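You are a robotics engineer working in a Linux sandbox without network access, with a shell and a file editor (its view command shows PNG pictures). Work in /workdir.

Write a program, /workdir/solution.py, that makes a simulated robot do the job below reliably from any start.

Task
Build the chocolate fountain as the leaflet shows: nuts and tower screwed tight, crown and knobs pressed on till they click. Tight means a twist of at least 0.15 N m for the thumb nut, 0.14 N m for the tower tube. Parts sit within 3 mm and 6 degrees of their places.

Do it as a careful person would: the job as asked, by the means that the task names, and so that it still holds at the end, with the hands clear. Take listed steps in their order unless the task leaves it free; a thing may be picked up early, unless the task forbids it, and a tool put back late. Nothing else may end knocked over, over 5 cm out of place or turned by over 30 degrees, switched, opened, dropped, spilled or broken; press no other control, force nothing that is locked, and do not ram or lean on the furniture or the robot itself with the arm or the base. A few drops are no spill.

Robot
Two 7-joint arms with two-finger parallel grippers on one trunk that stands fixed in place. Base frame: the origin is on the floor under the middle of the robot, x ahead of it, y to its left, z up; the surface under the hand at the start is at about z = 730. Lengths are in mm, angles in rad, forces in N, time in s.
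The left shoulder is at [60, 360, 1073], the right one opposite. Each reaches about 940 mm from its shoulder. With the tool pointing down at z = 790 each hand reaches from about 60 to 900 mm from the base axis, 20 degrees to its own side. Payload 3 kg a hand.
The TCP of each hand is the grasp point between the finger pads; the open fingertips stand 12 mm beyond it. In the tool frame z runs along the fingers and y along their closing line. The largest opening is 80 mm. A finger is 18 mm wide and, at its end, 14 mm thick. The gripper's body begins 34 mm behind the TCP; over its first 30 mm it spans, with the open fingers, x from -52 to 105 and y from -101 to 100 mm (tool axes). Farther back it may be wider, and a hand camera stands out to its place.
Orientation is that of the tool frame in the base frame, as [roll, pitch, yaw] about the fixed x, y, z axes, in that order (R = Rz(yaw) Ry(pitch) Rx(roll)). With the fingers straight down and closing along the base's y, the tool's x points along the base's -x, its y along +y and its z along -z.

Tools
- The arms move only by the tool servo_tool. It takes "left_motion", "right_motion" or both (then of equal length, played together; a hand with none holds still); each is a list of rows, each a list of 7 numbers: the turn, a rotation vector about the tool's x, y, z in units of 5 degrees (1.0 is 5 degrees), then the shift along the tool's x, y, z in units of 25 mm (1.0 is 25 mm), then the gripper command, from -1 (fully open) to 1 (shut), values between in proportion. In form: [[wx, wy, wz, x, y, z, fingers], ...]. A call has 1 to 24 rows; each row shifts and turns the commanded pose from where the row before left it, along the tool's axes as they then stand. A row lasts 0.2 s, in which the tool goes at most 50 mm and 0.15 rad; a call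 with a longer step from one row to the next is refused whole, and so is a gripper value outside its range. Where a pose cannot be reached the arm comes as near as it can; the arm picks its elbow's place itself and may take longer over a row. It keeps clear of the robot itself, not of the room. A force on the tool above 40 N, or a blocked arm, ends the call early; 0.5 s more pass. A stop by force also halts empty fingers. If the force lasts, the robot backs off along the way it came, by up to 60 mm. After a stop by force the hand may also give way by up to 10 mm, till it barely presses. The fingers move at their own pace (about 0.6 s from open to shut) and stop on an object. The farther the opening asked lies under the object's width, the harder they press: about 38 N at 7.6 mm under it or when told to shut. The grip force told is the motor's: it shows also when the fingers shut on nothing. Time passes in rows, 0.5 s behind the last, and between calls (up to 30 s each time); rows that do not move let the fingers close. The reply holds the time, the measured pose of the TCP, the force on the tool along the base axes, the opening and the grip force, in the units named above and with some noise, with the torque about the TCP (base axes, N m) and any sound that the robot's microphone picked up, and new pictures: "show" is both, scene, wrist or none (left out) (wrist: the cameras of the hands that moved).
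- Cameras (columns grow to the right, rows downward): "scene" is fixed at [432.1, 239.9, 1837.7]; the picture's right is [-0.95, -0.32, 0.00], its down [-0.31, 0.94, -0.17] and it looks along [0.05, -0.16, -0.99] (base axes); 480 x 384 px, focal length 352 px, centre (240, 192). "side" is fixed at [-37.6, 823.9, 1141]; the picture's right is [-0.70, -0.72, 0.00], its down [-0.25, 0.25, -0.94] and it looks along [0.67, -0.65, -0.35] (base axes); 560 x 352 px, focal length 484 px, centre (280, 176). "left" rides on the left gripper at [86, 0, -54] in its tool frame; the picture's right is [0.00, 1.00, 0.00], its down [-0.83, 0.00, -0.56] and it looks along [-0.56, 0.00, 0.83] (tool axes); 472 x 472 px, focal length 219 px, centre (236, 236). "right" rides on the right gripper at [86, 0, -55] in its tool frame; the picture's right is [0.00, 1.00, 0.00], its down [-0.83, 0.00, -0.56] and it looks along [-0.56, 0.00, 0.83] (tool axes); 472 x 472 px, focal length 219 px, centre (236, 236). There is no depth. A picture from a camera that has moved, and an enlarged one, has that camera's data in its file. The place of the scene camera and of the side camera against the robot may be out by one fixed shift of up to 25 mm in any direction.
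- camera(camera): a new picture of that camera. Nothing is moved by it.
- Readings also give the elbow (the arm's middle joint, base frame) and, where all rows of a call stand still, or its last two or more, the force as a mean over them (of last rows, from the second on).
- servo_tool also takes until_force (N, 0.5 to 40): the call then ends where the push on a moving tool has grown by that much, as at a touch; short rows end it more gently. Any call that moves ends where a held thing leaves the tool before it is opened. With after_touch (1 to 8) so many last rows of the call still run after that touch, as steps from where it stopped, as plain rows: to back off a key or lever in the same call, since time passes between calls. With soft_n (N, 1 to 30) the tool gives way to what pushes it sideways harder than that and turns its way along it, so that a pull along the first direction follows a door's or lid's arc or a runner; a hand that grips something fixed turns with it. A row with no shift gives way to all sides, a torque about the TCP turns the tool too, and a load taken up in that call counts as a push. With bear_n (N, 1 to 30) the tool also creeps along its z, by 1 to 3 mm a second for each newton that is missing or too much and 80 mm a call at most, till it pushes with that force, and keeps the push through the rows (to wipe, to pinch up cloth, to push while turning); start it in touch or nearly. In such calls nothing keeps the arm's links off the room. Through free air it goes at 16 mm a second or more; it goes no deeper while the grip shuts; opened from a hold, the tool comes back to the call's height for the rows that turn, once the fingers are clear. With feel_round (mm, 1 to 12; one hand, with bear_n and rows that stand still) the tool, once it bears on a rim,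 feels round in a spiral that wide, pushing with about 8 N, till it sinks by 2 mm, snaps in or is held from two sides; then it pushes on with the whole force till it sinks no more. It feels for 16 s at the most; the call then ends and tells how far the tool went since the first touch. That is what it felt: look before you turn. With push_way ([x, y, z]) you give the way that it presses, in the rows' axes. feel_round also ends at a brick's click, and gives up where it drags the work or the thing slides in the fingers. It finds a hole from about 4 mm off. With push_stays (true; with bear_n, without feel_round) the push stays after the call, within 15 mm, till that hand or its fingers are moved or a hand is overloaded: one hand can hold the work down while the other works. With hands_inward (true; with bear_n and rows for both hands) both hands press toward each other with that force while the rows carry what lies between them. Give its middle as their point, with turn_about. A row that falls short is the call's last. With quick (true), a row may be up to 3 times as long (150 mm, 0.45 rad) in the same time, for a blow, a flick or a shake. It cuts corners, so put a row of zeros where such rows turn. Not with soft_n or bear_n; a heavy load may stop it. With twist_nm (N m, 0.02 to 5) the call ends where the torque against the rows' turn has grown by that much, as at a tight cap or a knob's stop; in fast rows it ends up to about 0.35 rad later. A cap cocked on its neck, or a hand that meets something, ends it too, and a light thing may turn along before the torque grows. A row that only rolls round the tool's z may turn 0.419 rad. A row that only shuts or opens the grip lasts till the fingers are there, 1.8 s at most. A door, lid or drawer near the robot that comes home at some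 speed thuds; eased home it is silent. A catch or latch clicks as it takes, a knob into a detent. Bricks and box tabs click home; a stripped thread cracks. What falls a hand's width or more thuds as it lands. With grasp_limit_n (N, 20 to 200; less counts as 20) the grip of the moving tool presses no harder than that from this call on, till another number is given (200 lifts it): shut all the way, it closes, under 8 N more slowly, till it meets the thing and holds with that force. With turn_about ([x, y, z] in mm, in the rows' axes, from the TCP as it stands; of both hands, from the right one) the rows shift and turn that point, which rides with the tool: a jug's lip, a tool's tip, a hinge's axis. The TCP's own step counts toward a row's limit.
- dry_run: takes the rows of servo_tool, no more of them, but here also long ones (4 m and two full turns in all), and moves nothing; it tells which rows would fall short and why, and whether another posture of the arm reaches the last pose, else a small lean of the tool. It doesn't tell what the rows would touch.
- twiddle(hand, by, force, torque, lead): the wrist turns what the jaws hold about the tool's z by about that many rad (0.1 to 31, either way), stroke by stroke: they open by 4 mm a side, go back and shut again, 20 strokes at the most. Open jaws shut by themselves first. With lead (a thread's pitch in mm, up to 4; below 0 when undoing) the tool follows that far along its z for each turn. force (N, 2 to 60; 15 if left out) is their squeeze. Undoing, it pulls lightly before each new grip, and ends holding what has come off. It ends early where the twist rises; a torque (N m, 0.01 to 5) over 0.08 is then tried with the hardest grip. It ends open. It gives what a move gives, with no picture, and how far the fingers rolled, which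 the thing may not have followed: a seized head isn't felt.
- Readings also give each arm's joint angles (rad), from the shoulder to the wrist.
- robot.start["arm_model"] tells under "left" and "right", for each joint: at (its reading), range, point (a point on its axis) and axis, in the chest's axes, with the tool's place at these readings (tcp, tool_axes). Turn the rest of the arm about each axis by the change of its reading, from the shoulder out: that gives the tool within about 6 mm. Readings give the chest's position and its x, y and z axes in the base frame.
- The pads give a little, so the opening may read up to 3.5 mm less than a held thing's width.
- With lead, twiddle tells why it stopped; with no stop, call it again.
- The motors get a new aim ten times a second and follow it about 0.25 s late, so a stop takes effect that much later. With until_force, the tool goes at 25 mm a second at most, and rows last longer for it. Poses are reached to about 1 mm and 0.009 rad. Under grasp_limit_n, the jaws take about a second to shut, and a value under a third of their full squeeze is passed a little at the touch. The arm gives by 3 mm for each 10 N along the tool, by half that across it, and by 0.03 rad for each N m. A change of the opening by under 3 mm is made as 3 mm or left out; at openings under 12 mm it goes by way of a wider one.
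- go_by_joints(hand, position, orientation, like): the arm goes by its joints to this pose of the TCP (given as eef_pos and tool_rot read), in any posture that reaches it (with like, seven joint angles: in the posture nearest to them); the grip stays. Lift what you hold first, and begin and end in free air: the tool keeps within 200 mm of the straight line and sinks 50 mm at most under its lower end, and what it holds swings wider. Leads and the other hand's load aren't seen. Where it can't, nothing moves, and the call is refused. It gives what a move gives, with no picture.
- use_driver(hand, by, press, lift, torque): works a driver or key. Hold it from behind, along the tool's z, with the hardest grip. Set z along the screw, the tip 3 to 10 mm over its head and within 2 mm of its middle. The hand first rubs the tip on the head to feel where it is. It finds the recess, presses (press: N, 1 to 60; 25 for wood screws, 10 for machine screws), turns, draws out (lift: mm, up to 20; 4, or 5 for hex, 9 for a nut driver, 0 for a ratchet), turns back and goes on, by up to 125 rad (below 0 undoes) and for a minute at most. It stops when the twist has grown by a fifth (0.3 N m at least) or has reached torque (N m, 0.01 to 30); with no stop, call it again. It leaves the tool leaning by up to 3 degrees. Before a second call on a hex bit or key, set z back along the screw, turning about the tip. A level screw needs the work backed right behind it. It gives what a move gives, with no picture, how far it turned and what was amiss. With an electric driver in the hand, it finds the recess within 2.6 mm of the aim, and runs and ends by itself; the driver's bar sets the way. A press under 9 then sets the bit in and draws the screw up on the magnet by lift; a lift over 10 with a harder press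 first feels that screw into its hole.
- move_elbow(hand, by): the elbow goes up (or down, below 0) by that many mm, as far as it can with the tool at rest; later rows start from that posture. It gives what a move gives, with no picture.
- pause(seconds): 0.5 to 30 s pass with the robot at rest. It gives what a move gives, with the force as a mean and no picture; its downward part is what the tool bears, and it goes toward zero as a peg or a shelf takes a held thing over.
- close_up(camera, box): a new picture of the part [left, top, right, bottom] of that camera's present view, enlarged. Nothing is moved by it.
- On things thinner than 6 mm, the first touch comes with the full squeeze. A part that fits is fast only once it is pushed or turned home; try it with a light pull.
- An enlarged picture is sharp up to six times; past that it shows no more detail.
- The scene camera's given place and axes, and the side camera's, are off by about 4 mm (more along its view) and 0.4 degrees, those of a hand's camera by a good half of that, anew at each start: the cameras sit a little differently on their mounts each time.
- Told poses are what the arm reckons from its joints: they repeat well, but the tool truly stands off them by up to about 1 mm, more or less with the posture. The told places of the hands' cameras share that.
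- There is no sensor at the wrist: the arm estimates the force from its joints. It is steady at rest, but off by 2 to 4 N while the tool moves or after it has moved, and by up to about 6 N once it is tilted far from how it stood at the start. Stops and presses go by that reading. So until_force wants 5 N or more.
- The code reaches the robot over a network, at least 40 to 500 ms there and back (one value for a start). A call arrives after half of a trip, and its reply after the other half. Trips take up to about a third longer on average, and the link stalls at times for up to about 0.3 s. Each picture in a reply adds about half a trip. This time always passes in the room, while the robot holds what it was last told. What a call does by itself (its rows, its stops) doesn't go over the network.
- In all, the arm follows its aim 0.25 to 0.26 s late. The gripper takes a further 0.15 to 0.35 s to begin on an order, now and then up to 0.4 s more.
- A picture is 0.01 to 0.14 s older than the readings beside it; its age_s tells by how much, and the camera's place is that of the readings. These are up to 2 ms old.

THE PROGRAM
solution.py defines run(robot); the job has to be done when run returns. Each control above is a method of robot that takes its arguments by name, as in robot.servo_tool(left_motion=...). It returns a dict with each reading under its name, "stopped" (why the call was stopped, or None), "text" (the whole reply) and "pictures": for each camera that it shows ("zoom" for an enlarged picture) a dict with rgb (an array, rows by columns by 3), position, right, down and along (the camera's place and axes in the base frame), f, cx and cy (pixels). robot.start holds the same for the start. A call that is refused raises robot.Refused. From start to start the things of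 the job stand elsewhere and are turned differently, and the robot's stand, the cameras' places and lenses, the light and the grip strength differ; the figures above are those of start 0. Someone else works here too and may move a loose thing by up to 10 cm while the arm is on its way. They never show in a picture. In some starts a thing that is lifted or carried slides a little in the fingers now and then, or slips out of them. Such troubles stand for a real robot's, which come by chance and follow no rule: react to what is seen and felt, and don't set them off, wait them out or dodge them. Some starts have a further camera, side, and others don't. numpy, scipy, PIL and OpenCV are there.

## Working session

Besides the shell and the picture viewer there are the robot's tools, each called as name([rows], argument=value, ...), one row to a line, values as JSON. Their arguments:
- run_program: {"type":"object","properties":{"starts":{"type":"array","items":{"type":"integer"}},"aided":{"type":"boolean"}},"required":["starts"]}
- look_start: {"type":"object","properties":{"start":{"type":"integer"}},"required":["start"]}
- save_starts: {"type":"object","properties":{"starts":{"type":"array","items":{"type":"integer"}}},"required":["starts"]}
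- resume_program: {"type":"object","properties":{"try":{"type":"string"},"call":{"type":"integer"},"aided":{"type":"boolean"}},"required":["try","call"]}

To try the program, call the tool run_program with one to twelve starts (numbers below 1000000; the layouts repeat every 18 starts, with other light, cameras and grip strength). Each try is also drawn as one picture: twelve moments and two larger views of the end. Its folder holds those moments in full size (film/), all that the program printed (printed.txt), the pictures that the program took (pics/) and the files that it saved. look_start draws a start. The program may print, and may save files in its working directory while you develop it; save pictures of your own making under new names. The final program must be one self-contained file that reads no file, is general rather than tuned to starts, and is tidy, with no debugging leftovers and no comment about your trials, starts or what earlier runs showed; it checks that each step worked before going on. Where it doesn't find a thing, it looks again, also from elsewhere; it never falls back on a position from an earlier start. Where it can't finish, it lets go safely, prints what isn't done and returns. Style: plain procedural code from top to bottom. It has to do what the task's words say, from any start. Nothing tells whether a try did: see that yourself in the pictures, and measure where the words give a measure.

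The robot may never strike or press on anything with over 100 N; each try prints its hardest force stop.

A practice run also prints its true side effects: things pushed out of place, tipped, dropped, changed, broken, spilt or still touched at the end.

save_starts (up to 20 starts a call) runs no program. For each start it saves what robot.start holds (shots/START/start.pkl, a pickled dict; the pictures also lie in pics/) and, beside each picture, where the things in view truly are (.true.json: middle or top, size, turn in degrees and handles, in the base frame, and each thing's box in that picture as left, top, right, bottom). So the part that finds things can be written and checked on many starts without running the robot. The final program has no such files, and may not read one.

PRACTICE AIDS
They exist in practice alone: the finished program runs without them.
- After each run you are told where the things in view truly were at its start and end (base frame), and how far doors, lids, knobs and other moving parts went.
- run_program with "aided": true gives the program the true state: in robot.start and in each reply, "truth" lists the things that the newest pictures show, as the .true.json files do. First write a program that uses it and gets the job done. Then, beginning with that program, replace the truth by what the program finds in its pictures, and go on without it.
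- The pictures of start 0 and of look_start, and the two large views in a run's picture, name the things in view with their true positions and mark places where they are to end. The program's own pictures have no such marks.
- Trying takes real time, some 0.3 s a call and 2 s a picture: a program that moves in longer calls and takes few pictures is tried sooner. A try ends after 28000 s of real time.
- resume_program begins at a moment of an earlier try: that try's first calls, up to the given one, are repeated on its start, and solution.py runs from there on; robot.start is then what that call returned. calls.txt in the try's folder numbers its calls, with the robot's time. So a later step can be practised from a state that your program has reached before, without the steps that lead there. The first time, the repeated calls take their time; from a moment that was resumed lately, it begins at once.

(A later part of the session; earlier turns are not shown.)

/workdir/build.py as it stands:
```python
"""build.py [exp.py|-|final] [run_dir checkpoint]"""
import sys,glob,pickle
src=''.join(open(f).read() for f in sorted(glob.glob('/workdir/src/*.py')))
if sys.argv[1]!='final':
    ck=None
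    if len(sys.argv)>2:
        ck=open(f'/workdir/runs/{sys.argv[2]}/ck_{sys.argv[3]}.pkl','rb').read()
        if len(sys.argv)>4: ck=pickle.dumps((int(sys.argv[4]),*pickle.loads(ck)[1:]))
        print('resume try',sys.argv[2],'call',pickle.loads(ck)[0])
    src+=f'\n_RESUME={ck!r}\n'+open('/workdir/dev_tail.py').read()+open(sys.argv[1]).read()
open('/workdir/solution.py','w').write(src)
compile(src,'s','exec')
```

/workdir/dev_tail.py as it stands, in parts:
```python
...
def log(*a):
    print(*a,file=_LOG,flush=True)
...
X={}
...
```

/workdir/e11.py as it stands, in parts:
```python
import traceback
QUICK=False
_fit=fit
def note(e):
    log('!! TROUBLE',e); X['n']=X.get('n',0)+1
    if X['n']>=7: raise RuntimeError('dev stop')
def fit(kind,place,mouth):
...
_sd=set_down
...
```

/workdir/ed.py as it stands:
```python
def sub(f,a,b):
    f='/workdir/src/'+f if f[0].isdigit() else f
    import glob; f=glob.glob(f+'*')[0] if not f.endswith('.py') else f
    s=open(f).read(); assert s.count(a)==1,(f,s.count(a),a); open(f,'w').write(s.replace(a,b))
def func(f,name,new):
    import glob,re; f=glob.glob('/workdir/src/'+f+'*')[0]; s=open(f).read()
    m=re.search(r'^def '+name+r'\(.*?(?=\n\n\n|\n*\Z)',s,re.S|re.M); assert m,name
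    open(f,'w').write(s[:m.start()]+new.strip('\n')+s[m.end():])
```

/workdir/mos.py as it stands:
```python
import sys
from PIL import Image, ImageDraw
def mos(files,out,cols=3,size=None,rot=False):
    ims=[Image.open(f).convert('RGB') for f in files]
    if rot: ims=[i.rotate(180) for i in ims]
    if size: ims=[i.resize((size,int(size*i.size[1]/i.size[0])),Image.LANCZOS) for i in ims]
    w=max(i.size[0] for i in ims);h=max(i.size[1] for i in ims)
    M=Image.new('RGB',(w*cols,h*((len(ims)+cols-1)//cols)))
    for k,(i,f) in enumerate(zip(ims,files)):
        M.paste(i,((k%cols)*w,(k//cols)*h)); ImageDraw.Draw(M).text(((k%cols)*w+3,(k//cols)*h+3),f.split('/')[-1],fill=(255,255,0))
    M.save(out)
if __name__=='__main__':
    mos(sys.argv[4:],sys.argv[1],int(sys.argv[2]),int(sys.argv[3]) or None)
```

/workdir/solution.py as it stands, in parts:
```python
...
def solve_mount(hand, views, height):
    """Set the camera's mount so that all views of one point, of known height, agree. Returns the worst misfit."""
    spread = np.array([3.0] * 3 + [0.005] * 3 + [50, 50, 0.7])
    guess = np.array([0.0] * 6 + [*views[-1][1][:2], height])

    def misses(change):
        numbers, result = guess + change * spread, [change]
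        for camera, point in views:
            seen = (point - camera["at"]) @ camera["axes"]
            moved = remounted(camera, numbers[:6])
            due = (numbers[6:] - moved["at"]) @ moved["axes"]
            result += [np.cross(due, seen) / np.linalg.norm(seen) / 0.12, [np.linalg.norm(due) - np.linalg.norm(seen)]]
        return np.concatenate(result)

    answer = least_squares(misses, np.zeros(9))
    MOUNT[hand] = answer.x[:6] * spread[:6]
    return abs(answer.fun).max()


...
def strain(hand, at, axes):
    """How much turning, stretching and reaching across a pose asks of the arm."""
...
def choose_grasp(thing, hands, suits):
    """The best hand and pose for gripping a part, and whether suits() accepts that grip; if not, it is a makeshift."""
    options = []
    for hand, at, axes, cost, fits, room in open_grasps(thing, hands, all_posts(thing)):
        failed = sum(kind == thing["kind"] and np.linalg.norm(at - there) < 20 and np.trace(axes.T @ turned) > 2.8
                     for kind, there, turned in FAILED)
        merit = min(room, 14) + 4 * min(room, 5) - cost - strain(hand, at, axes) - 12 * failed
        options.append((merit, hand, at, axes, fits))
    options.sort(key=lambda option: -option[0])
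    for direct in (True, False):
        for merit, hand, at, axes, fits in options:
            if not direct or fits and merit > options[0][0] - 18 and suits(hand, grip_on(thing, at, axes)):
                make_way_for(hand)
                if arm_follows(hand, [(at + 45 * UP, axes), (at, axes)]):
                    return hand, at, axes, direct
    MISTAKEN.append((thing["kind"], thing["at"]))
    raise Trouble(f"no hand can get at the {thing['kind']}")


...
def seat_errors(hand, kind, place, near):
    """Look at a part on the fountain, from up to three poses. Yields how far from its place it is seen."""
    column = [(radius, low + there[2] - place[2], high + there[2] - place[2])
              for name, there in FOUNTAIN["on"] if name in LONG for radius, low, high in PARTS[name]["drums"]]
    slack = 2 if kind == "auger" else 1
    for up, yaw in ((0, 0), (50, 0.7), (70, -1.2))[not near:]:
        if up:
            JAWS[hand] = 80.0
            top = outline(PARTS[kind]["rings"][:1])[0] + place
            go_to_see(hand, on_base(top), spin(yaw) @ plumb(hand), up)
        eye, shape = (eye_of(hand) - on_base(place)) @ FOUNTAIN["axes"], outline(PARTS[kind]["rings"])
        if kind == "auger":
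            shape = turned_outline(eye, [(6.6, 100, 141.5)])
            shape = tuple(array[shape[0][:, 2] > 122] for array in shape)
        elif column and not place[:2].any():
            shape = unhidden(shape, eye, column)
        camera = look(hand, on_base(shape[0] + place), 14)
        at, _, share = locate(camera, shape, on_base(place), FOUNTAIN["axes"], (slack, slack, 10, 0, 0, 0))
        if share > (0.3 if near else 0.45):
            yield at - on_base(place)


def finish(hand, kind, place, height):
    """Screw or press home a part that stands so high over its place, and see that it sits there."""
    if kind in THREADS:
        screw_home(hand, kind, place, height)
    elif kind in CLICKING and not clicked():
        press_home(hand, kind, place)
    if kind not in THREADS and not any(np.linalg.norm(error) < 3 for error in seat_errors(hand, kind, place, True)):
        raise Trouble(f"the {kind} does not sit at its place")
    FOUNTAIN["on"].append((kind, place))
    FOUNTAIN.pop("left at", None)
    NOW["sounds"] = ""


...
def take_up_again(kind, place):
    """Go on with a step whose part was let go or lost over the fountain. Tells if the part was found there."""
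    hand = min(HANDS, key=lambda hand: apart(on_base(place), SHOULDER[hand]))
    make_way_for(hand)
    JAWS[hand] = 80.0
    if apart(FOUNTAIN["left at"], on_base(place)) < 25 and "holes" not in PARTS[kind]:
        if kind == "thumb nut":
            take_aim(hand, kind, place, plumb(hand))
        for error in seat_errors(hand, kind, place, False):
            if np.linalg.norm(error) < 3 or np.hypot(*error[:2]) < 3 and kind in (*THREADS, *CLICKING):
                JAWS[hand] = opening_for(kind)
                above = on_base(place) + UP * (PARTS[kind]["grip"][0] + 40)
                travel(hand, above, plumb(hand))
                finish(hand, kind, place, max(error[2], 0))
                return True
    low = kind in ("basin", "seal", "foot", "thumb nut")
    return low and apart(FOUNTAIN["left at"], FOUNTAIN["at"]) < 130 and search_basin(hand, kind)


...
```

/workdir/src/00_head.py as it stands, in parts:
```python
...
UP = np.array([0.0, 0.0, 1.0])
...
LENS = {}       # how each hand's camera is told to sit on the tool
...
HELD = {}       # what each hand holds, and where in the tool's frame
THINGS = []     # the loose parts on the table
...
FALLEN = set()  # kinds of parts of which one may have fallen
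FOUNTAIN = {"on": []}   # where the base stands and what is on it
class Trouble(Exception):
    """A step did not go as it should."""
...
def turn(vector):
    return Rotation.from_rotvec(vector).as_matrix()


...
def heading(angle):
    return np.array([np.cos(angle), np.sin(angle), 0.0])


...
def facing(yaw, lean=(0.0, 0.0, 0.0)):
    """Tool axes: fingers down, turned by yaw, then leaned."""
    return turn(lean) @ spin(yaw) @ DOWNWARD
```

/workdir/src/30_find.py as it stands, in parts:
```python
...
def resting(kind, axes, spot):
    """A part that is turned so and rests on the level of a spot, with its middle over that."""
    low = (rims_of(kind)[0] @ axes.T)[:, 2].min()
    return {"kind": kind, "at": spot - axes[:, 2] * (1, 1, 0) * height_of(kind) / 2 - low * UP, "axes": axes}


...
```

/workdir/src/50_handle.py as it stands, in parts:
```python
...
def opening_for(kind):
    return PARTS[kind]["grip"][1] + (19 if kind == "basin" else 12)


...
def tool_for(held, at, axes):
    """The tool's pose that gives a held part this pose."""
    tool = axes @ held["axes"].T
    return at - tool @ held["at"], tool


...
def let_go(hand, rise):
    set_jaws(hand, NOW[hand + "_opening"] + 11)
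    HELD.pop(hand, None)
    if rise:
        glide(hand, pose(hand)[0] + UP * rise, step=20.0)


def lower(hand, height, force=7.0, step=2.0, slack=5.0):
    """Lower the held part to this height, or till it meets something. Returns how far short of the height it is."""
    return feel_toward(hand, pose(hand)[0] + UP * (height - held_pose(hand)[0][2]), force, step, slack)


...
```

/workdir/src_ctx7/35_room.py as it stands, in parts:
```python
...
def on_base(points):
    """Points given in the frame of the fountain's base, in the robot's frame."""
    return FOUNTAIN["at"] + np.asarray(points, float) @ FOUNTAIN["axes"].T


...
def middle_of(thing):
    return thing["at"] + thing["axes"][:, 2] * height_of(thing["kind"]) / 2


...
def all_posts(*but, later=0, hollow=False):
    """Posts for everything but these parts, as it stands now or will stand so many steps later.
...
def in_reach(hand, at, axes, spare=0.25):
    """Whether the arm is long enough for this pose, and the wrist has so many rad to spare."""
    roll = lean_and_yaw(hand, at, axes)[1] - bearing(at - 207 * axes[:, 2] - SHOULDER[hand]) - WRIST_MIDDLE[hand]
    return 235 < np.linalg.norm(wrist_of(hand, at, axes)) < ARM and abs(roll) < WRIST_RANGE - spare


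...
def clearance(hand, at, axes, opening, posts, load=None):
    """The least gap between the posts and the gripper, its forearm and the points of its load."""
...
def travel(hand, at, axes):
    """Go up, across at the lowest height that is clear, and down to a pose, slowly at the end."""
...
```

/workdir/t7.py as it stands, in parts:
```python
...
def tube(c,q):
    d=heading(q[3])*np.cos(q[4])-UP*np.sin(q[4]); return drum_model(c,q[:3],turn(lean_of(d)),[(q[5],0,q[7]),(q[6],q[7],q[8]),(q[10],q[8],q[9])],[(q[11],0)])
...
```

View /workdir/v/a.png

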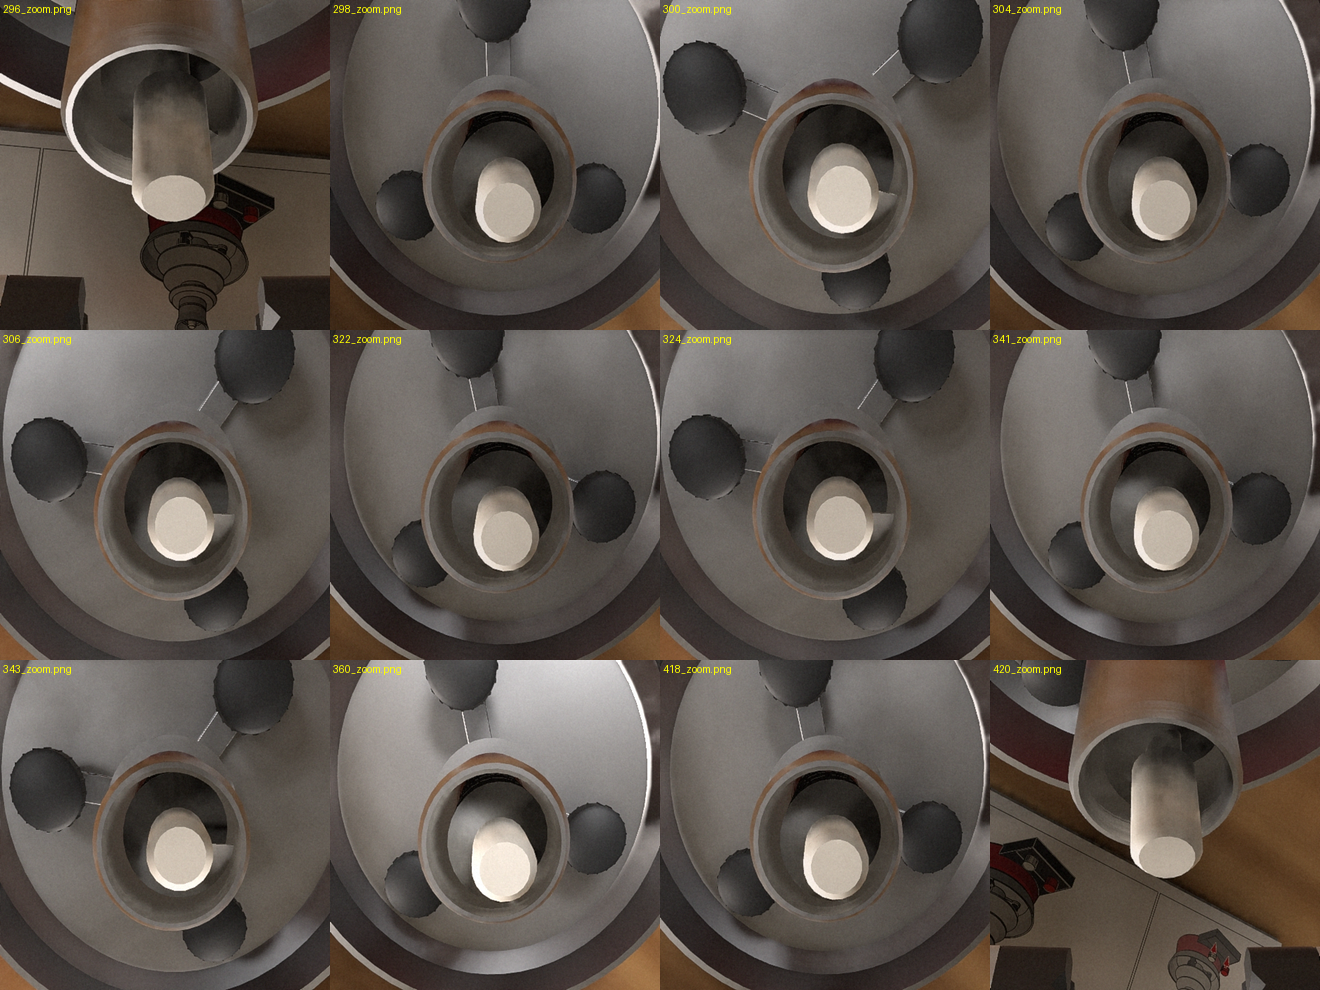

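```bash
cd /workdir/runs; ls 043_start310/pics | grep zoom.png | head -24 | tr '\n' ' '; cd 043_start312/pics; python3 ../../../mos.py ../../../v/b.png 5 260 01[9]_zoom.png 02[146]_zoom.png 03[03]_zoom.png 05[369]_zoom.png 061_zoom.png; cd ../../043_start310/pics;  python3 ../../../mos.py ../../../v/c.png 5 260 $(ls *zoom.png | sed -n '9,13p'); cd /workdir; python3 -c "
import cv2,numpy as np
a,b=cv2.imread('v/b.png'),cv2.imread('v/c.png'); cv2.imwrite('v/a.png',np.vstack([a,b]))"
```

```text
006_zoom.png 007_zoom.png 008_zoom.png 009_zoom.png 010_zoom.png 011_zoom.png 012_zoom.png 013_zoom.png 019_zoom.png 021_zoom.png 029_zoom.png 030_zoom.png 032_zoom.png 033_zoom.png 034_zoom.png 035_zoom.png 036_zoom.png 037_zoom.png 043_zoom.png 045_zoom.png 048_zoom.png 050_zoom.png 054_zoom.png 057_zoom.png 
```

View /workdir/v/a.png

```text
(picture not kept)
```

```bash
cd /workdir; for r in runs/039* runs/04[02]*; do echo -n "${r: -3}:"; grep -E '^    mount' $r/log.txt | awk 'NR%4==0{printf " %s",$NF}'; echo -n "  "; done; echo; grep -hE '^    mount' runs/042*/log.txt | awk 'NR%4==0' | sed -E 's/ +/ /g'
```

```text
120: 1.38 0.78  121: 1.35 1.46  122: 0.7 1.06  123: 1.13 0.8  125: 0.78 0.85  129: 0.82 0.82  130: 0.9 0.78  136: 0.63 1.01  200: 0.88 1.74  201: 0.81 1.3  202: 1.02 0.77  203: 1.34 0.6  204: 1.04 0.96  205: 0.61 1.27  206: 0.42 1.18  207: 2.27 0.74  208: 1.76 0.81  209: 0.69 0.77  210: 0.45 0.51  211: 1.31 0.75  300: 0.67 1.42  301: 0.53 0.65  302: 2.24 1.49  303: 1.26 0.65  304: 0.98 1.17  305: 0.77 0.72  306: 0.63 0.59  307: 2.18 0.82  308: 0.74 1.24  309: 0.62 1.08  
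 mount left [ 1.28 0.63 -0.02] [ 0.03 -0.18 -0.19] misfit 0.67
 mount right [ 2.22 -4.27 -1.7 ] [0.2 0.16 0.37] misfit 1.42
 mount left [ 0.06 -0.56 0.32] [-0.02 0.15 -0.11] misfit 0.53
 mount right [ 0.97 -1.37 0.81] [ 0.04 0.19 -0.07] misfit 0.65
 mount left [ 0.72 1.58 -6.73] [0.05 0.11 0.17] misfit 2.24
 mount right [ 1.86 -1.02 -4.48] [ 0.03 -0.03 0.13] misfit 1.49
 mount left [-0.36 -0.64 -3.77] [ 0.09 -0.12 -0. ] misfit 1.26
 mount right [ 1.6 -0.84 -1.94] [-0.16 0.04 0.04] misfit 0.65
 mount left [-0.35 -0.51 2.95] [ 0.11 -0.02 -0.1 ] misfit 0.98
 mount right [3.23 2.14 2.29] [ 0.2 0.11 -0.34] misfit 1.17
 mount left [ 0.67 0.63 -1.05] [ 0.03 -0.22 -0.19] misfit 0.77
 mount right [-1.31 0.54 0.78] [ 0.13 -0.21 0.08] misfit 0.72
 mount left [-1.03 1.33 -1.67] [ 0.03 0. -0.1 ] misfit 0.63
 mount right [ 1.04 -0.43 -0.7 ] [ 0.08 -0.17 -0. ] misfit 0.59
 mount left [-0.36 2.51 -6.55] [-0.1 0.4 0.22] misfit 2.18
 mount right [ 0.57 -1.81 -0.2 ] [ 0.16 0.08 -0.23] misfit 0.82
 mount left [-0.38 -0.52 -2.22] [-0.15 -0.04 -0.04] misfit 0.74
 mount right [-1.93 1.73 -3.72] [0.04 0.04 0.09] misfit 1.24
 mount left [-0.55 0.21 0.65] [0.04 0.03 0.07] misfit 0.62
 mount right [-1.19 1.56 1.37] [-0.01 0.04 -0.31] misfit 1.08
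```

```bash
cd /workdir; cat > t42.py <<'EOF'
import glob,re,numpy as np
np.set_printoptions(precision=2,suppress=True,linewidth=200)
M=[]
for f in glob.glob('runs/0[34]*/log.txt'):
    L=[l for l in open(f) if l.startswith('    mount')]
    for l in L[3::4]:
        a=re.findall(r'\[(.*?)\]',l); M.append([float(x) for x in (a[0]+' '+a[1]).split()])
M=np.unique(np.array(M),axis=0); print(len(M),M.std(0),abs(M).max(0))
S={}
for f in glob.glob('runs/039*/log.txt')+glob.glob('runs/04[02]*/log.txt'):
    L=open(f).read().split('\n'); kind=None
    for i,l in enumerate(L):
        m=re.match(r'-- ([a-z ]+) t ',l)
        if m: kind=m.group(1)
        if l.startswith('=== checkpoint') and 'loc' in L[i-1] and kind not in('tube','thumb nut'):
            e=np.array(re.search(r'moved \[(.*?)\]',L[i-1]).group(1).split(),float); S.setdefault(kind,[]).append([np.hypot(*e[:2]),e[2],np.linalg.norm(e),float(L[i-1].split()[-1])])
for k,v in S.items():
    v=np.array(v); print(f'{k:12}',len(v),'xy max',v[:,0].max().round(1),'z mean/sd/min/max',np.array([v[:,1].mean(),v[:,1].std(),v[:,1].min(),v[:,1].max()]),'norm top',np.sort(v[:,2])[-3:],'share low',np.sort(v[:,3])[:3])
EOF
python3 t42.py
```

```text
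101 [1.33 1.41 2.61 0.16 0.16 0.16] [4.37 4.27 6.8  0.49 0.44 0.5 ]
basin        30 xy max 0.9 z mean/sd/min/max [-0.01  0.59 -1.45  1.17] norm top [1.14 1.3  1.47] share low [0.48 0.5  0.52]
seal         30 xy max 0.8 z mean/sd/min/max [-0.58  0.46 -1.16  0.78] norm top [1.2  1.2  1.34] share low [0.69 0.72 0.74]
foot         30 xy max 0.7 z mean/sd/min/max [ 0.07  0.35 -0.62  0.99] norm top [0.75 0.75 1.09] share low [0.58 0.62 0.71]
auger        25 xy max 2.1 z mean/sd/min/max [-0.13  0.9  -2.05  1.79] norm top [2.12 2.17 2.19] share low [0.39 0.41 0.41]
large tier   29 xy max 0.8 z mean/sd/min/max [-0.09  0.64 -1.4   0.98] norm top [1.3  1.35 1.47] share low [0.64 0.67 0.68]
sleeve       58 xy max 0.8 z mean/sd/min/max [-0.19  0.6  -1.75  1.47] norm top [1.49 1.56 1.79] share low [0.54 0.56 0.6 ]
medium tier  29 xy max 0.6 z mean/sd/min/max [ 0.4   0.48 -0.76  1.62] norm top [0.94 1.19 1.7 ] share low [0.48 0.56 0.63]
small tier   29 xy max 0.8 z mean/sd/min/max [ 0.13  0.33 -0.67  0.73] norm top [0.77 0.82 1.  ] share low [0.61 0.65 0.66]
crown        29 xy max 0.5 z mean/sd/min/max [ 0.27  0.31 -0.46  0.79] norm top [0.73 0.79 0.87] share low [0.7  0.7  0.71]
red knob     29 xy max 1.4 z mean/sd/min/max [ 0.49  0.28 -0.3   1.19] norm top [1.22 1.4  1.41] share low [0.33 0.53 0.55]
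white knob   29 xy max 1.1 z mean/sd/min/max [ 0.47  0.32 -0.47  1.01] norm top [1.1  1.12 1.16] share low [0.33 0.41 0.43]
```

```bash
cd /workdir/runs; mkdir -p ../v/w; rm -f ../v/w/*; for r in 043_*; do cp $r/pics/$(ls $r/pics | grep zoom.png | tail -1) ../v/w/${r: -3}.png; done; cd ../v/w; python3 ../../mos.py ../a.png 6 210 *.png; cd /workdir; sed -n '36,62p' runs/043_start320/calls.txt | tr '\n' '|'; ls runs/043_start320/pics | grep zoom.png | sed -n '15,32p' | tr '\n' ' '
```

```text
36 95.3 s close_up|37 96.1 s dry_run|38 97.9 s servo_tool|39 99.8 s servo_tool|40 101.0 s servo_tool|41 104.7 s servo_tool|42 107.6 s servo_tool|43 109.3 s servo_tool|44 111.2 s servo_tool|45 113.0 s servo_tool|46 113.3 s close_up|47 113.7 s close_up|48 114.2 s close_up|49 114.5 s close_up|50 114.9 s close_up|51 115.3 s close_up|52 115.8 s close_up|53 116.2 s close_up|54 149.1 s servo_tool|55 152.3 s servo_tool|56 153.3 s dry_run|57 156.8 s servo_tool|58 157.0 s close_up|59 157.9 s close_up|60 158.9 s dry_run|61 160.7 s servo_tool|62 162.1 s servo_tool|036_zoom.png 038_zoom.png 043_zoom.png 044_zoom.png 057_zoom.png 058_zoom.png 059_zoom.png 060_zoom.png 061_zoom.png 062_zoom.png 063_zoom.png 064_zoom.png 070_zoom.png 072_zoom.png 081_zoom.png 082_zoom.png 084_zoom.png 090_zoom.png 
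```

View /workdir/v/a.png

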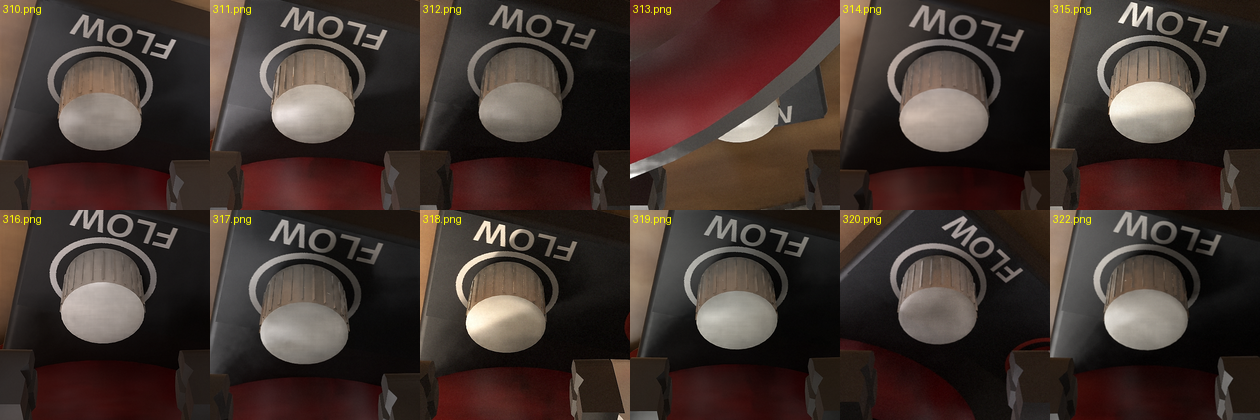

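```bash
cd /workdir/runs; ls 043_start313/film | tr '\n' ' '; rm -f ../v/w/*; cp 043_start320/pics/044_zoom.png ../v/w/a320_044.png; cp 043_start320/pics/072_zoom.png ../v/w/b320_072.png; cp 043_start313/film/$(ls 043_start313/film | tail -1) ../v/w/c313.png; cp 043_start313/film/$(ls 043_start313/film | tail -2 | head -1) ../v/w/d313.png; cd ../v/w; python3 ../../mos.py ../a.png 2 480 *.png; cat ../../runs/043_start320/pics/044_zoom.json | tr -d ' \n' | cut -c1-200; echo; cat ../../runs/043_start320/pics/072_zoom.json | tr -d ' \n' | cut -c1-200
```

```text
00_0s.png 01_52s.png 02_83s.png 03_124s.png 04_158s.png 05_201s.png 06_341s.png 07_462s.png 08_609s.png 09_888s.png 10_1130s.png 11_1378s.png {"position":[498.9,226.3,916.6],"right":[0.0005,0.9565,-0.2917],"down":[0.8244,0.1647,0.5416],"along":[0.5661,-0.2407,-0.7884],"f":331.1,"cx":125.3,"cy":356.2,"age_s":0.022}

{"position":[562.8,219.9,918.3],"right":[0.0052,0.956,-0.2936],"down":[0.8252,0.1618,0.5412],"along":[0.5648,-0.245,-0.788],"f":326.0,"cx":121.3,"cy":350.7,"age_s":0.04}
```

View /workdir/v/a.png

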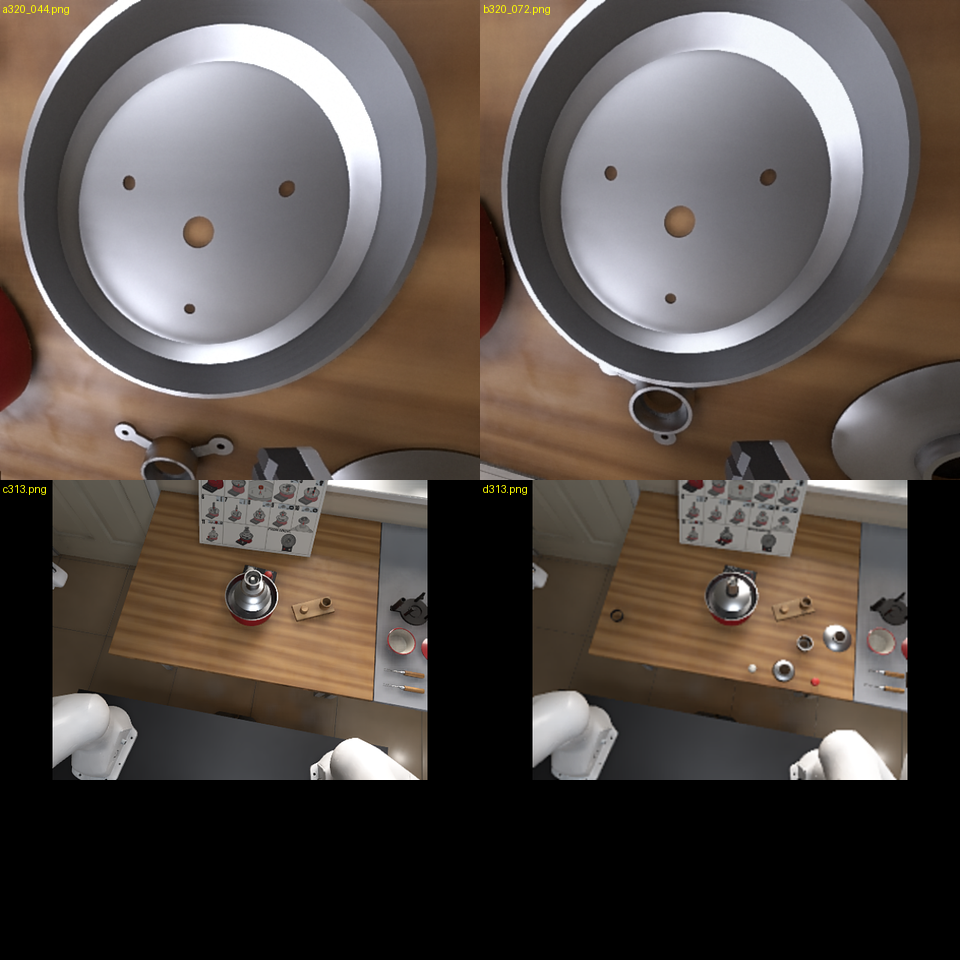

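```bash
cd /workdir; cp solution.py final_043.py; cat > p14.py <<'EOF'
from ed import *
sub('30',"spread = np.array([3.0] * 3 + [0.005] * 3 + [50, 50, 0.7])","spread = np.array([3.0, 3.0, 4.0] + [0.005] * 3 + [50, 50, 0.7])")
sub('50',"merit = min(room, 14) + 4 * min(room, 5) - cost","merit = min(room, 14) + 4 * min(room, 5) + 6 * min(room, 1.5) - cost")
sub('50',"- cost - strain(hand, at, axes) - 12 * failed","- cost - strain(hand, at, axes) - 12 * failed")
sub('60','''    slack = 2 if kind == "auger" else 1
''','''    slack = 3 if kind == "auger" else 1
''')
sub('60','''def finish(hand''','''def is_seated(kind, error):
    """Whether a part that is seen so far from its place sits there. The auger's top has play in the tube."""
    return np.linalg.norm(error) < (6 if kind == "auger" else 3)


def finish(hand''')
sub('60',"not any(np.linalg.norm(error) < 3 for error in seat_errors","not any(is_seated(kind, error) for error in seat_errors")
sub('60',"if np.linalg.norm(error) < 3 or np.hypot","if is_seated(kind, error) or np.hypot")
EOF
python3 p14.py; python3 build.py final; awk 'length>120' solution.py; cat > t43.py <<'EOF'
import glob,re,numpy as np
np.set_printoptions(precision=0,suppress=True,linewidth=200)
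for f in sorted(glob.glob('runs/03[3-9]*/log.txt')+glob.glob('runs/04*/log.txt')):
    pick=None
    for l in open(f):
        m=re.match(r'   pick (.*?) (left|right) \[(.*?)\]',l)
        if m: pick=(m.group(1),np.array(m.group(3).split(),float)); t0=None
        m=re.match(r'#\d+ servo (\w+)=(\d+).* t(\d+) \[(.*?)\].* o([\d.]+) g',l)
        if m and pick:
            if t0 is None: t0=int(m.group(3))
            if 'left the tool' in l and not(pick[0]=='seal' and int(m.group(2))<4 and float(m.group(5))>15 and abs(float(m.group(4).split()[2])-pick[1][2])<3):
                d=np.array(m.group(4).split(),float)-pick[1]; print(f[5:17],pick[0],'xy',round(np.hypot(*d[:2])),'dz',round(d[2]),'dt',int(m.group(3))-t0,end=' | '); pick=None
EOF
python3 t43.py
```

```text
035_start111 thumb nut xy 168 dz 37 dt 6 | 035_start111 thumb nut xy 155 dz 38 dt 9 | 035_start112 thumb nut xy 167 dz 100 dt 11 | 039_start122 medium tier xy 0 dz 39 dt 5 | 039_start123 basin xy 1 dz 46 dt 5 | 040_start201 large tier xy 0 dz 40 dt 5 | 040_start201 sleeve xy 290 dz 171 dt 7 | 040_start206 large tier xy 178 dz 165 dt 6 | 040_start206 sleeve xy 0 dz 40 dt 4 | 040_start209 large tier xy 8 dz 48 dt 6 | 040_start210 tube xy 0 dz 40 dt 10 | 042_start303 auger xy 0 dz 46 dt 4 | 042_start303 large tier xy 193 dz 126 dt 7 | 042_start305 small tier xy 157 dz 114 dt 10 | 042_start306 small tier xy 0 dz 40 dt 5 | 042_start306 crown xy 3 dz 42 dt 9 | 042_start309 thumb nut xy 0 dz 40 dt 4 | 
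```

```bash
cd /workdir; python3 - <<'EOF'
from ed import *
sub('50','''        merit = min(room, 14) + 4 * min(room, 5) + 6 * min(room, 1.5) - cost - strain(hand, at, axes) - 12 * failed
''','''        merit = min(room, 14) + 4 * min(room, 5) + 6 * min(room, 1.5) - cost - strain(hand, at, axes) - 12 * failed
''')
s=open('e11.py').read().replace("QUICK=False","QUICK=True").replace("X['n']>=7","X['n']>=9")
s+='''
_best_rest=best_rest
def misplace(hand,where):
    global best_rest
    kind=HELD[hand]['kind']; held=HELD[hand]; rnd=np.random.default_rng(int(LENS['left']['f']*10))
    log('-- (misplace',kind,where,')')
    if where=='table':
        best_rest=lambda held: facing(0)@turn((0,1.0,0))@held['axes']
        try: t=_sd(hand)
        finally: best_rest=_best_rest
        THINGS.pop(); FOUNTAIN['left at']=middle_of(t)
    else:
        lean=0.5 if kind=='thumb nut' else 0.0; posts=all_posts(hollow=True); opts=[]
        for a in np.radians([60,180,300]):
            spot=on_base((20 if kind=='foot' else 46)*heading(a)+(75 if kind=='foot' else 53)*UP)
            for yaw in np.radians(np.arange(0,360,15)):
                t=resting(kind,facing(yaw)@turn((0,lean,0))@held['axes'],spot); at,axes=tool_for(held,t['at'],t['axes'])
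                if in_reach(hand,at,axes): opts.append((min(clearance(hand,at+UP,axes,opening_for(kind),posts),8)-0.3*strain(hand,at,axes)+2*rnd.random(),at,axes,t))
        _,at,axes,t=max(opts,key=lambda o:o[0])
        travel(hand,at+25*UP,axes); lower(hand,t['at'][2]+0.5); let_go(hand,50.0); FOUNTAIN['left at']=t['at']
    log('   misplaced at',middle_of(t)); FALLEN.add(kind)
    raise Trouble('dev misplaced '+kind)
_fetch=fetch
SETS=[{'thumb nut':'basin','auger':'table','white knob':'table'},{'seal':'basin','thumb nut':'table','crown':'table'},{'thumb nut':'basin','foot':'basin','red knob':'table'},{'thumb nut':'table','auger':'table','crown':'table'}]
def fetch(kind,suits):
    hand=_fetch(kind,suits)
    todo=X.setdefault('todo',dict(SETS[int(LENS['left']['f']*10)%4]))
    if kind in todo and (kind!='thumb nut' or len(FOUNTAIN['on'])==3+int(LENS['right']['f']*10)%3): misplace(hand,todo.pop(kind))
    return hand
'''
open('e15.py','w').write(s)
EOF
python3 build.py e15.py
```

```text
(no output)
```

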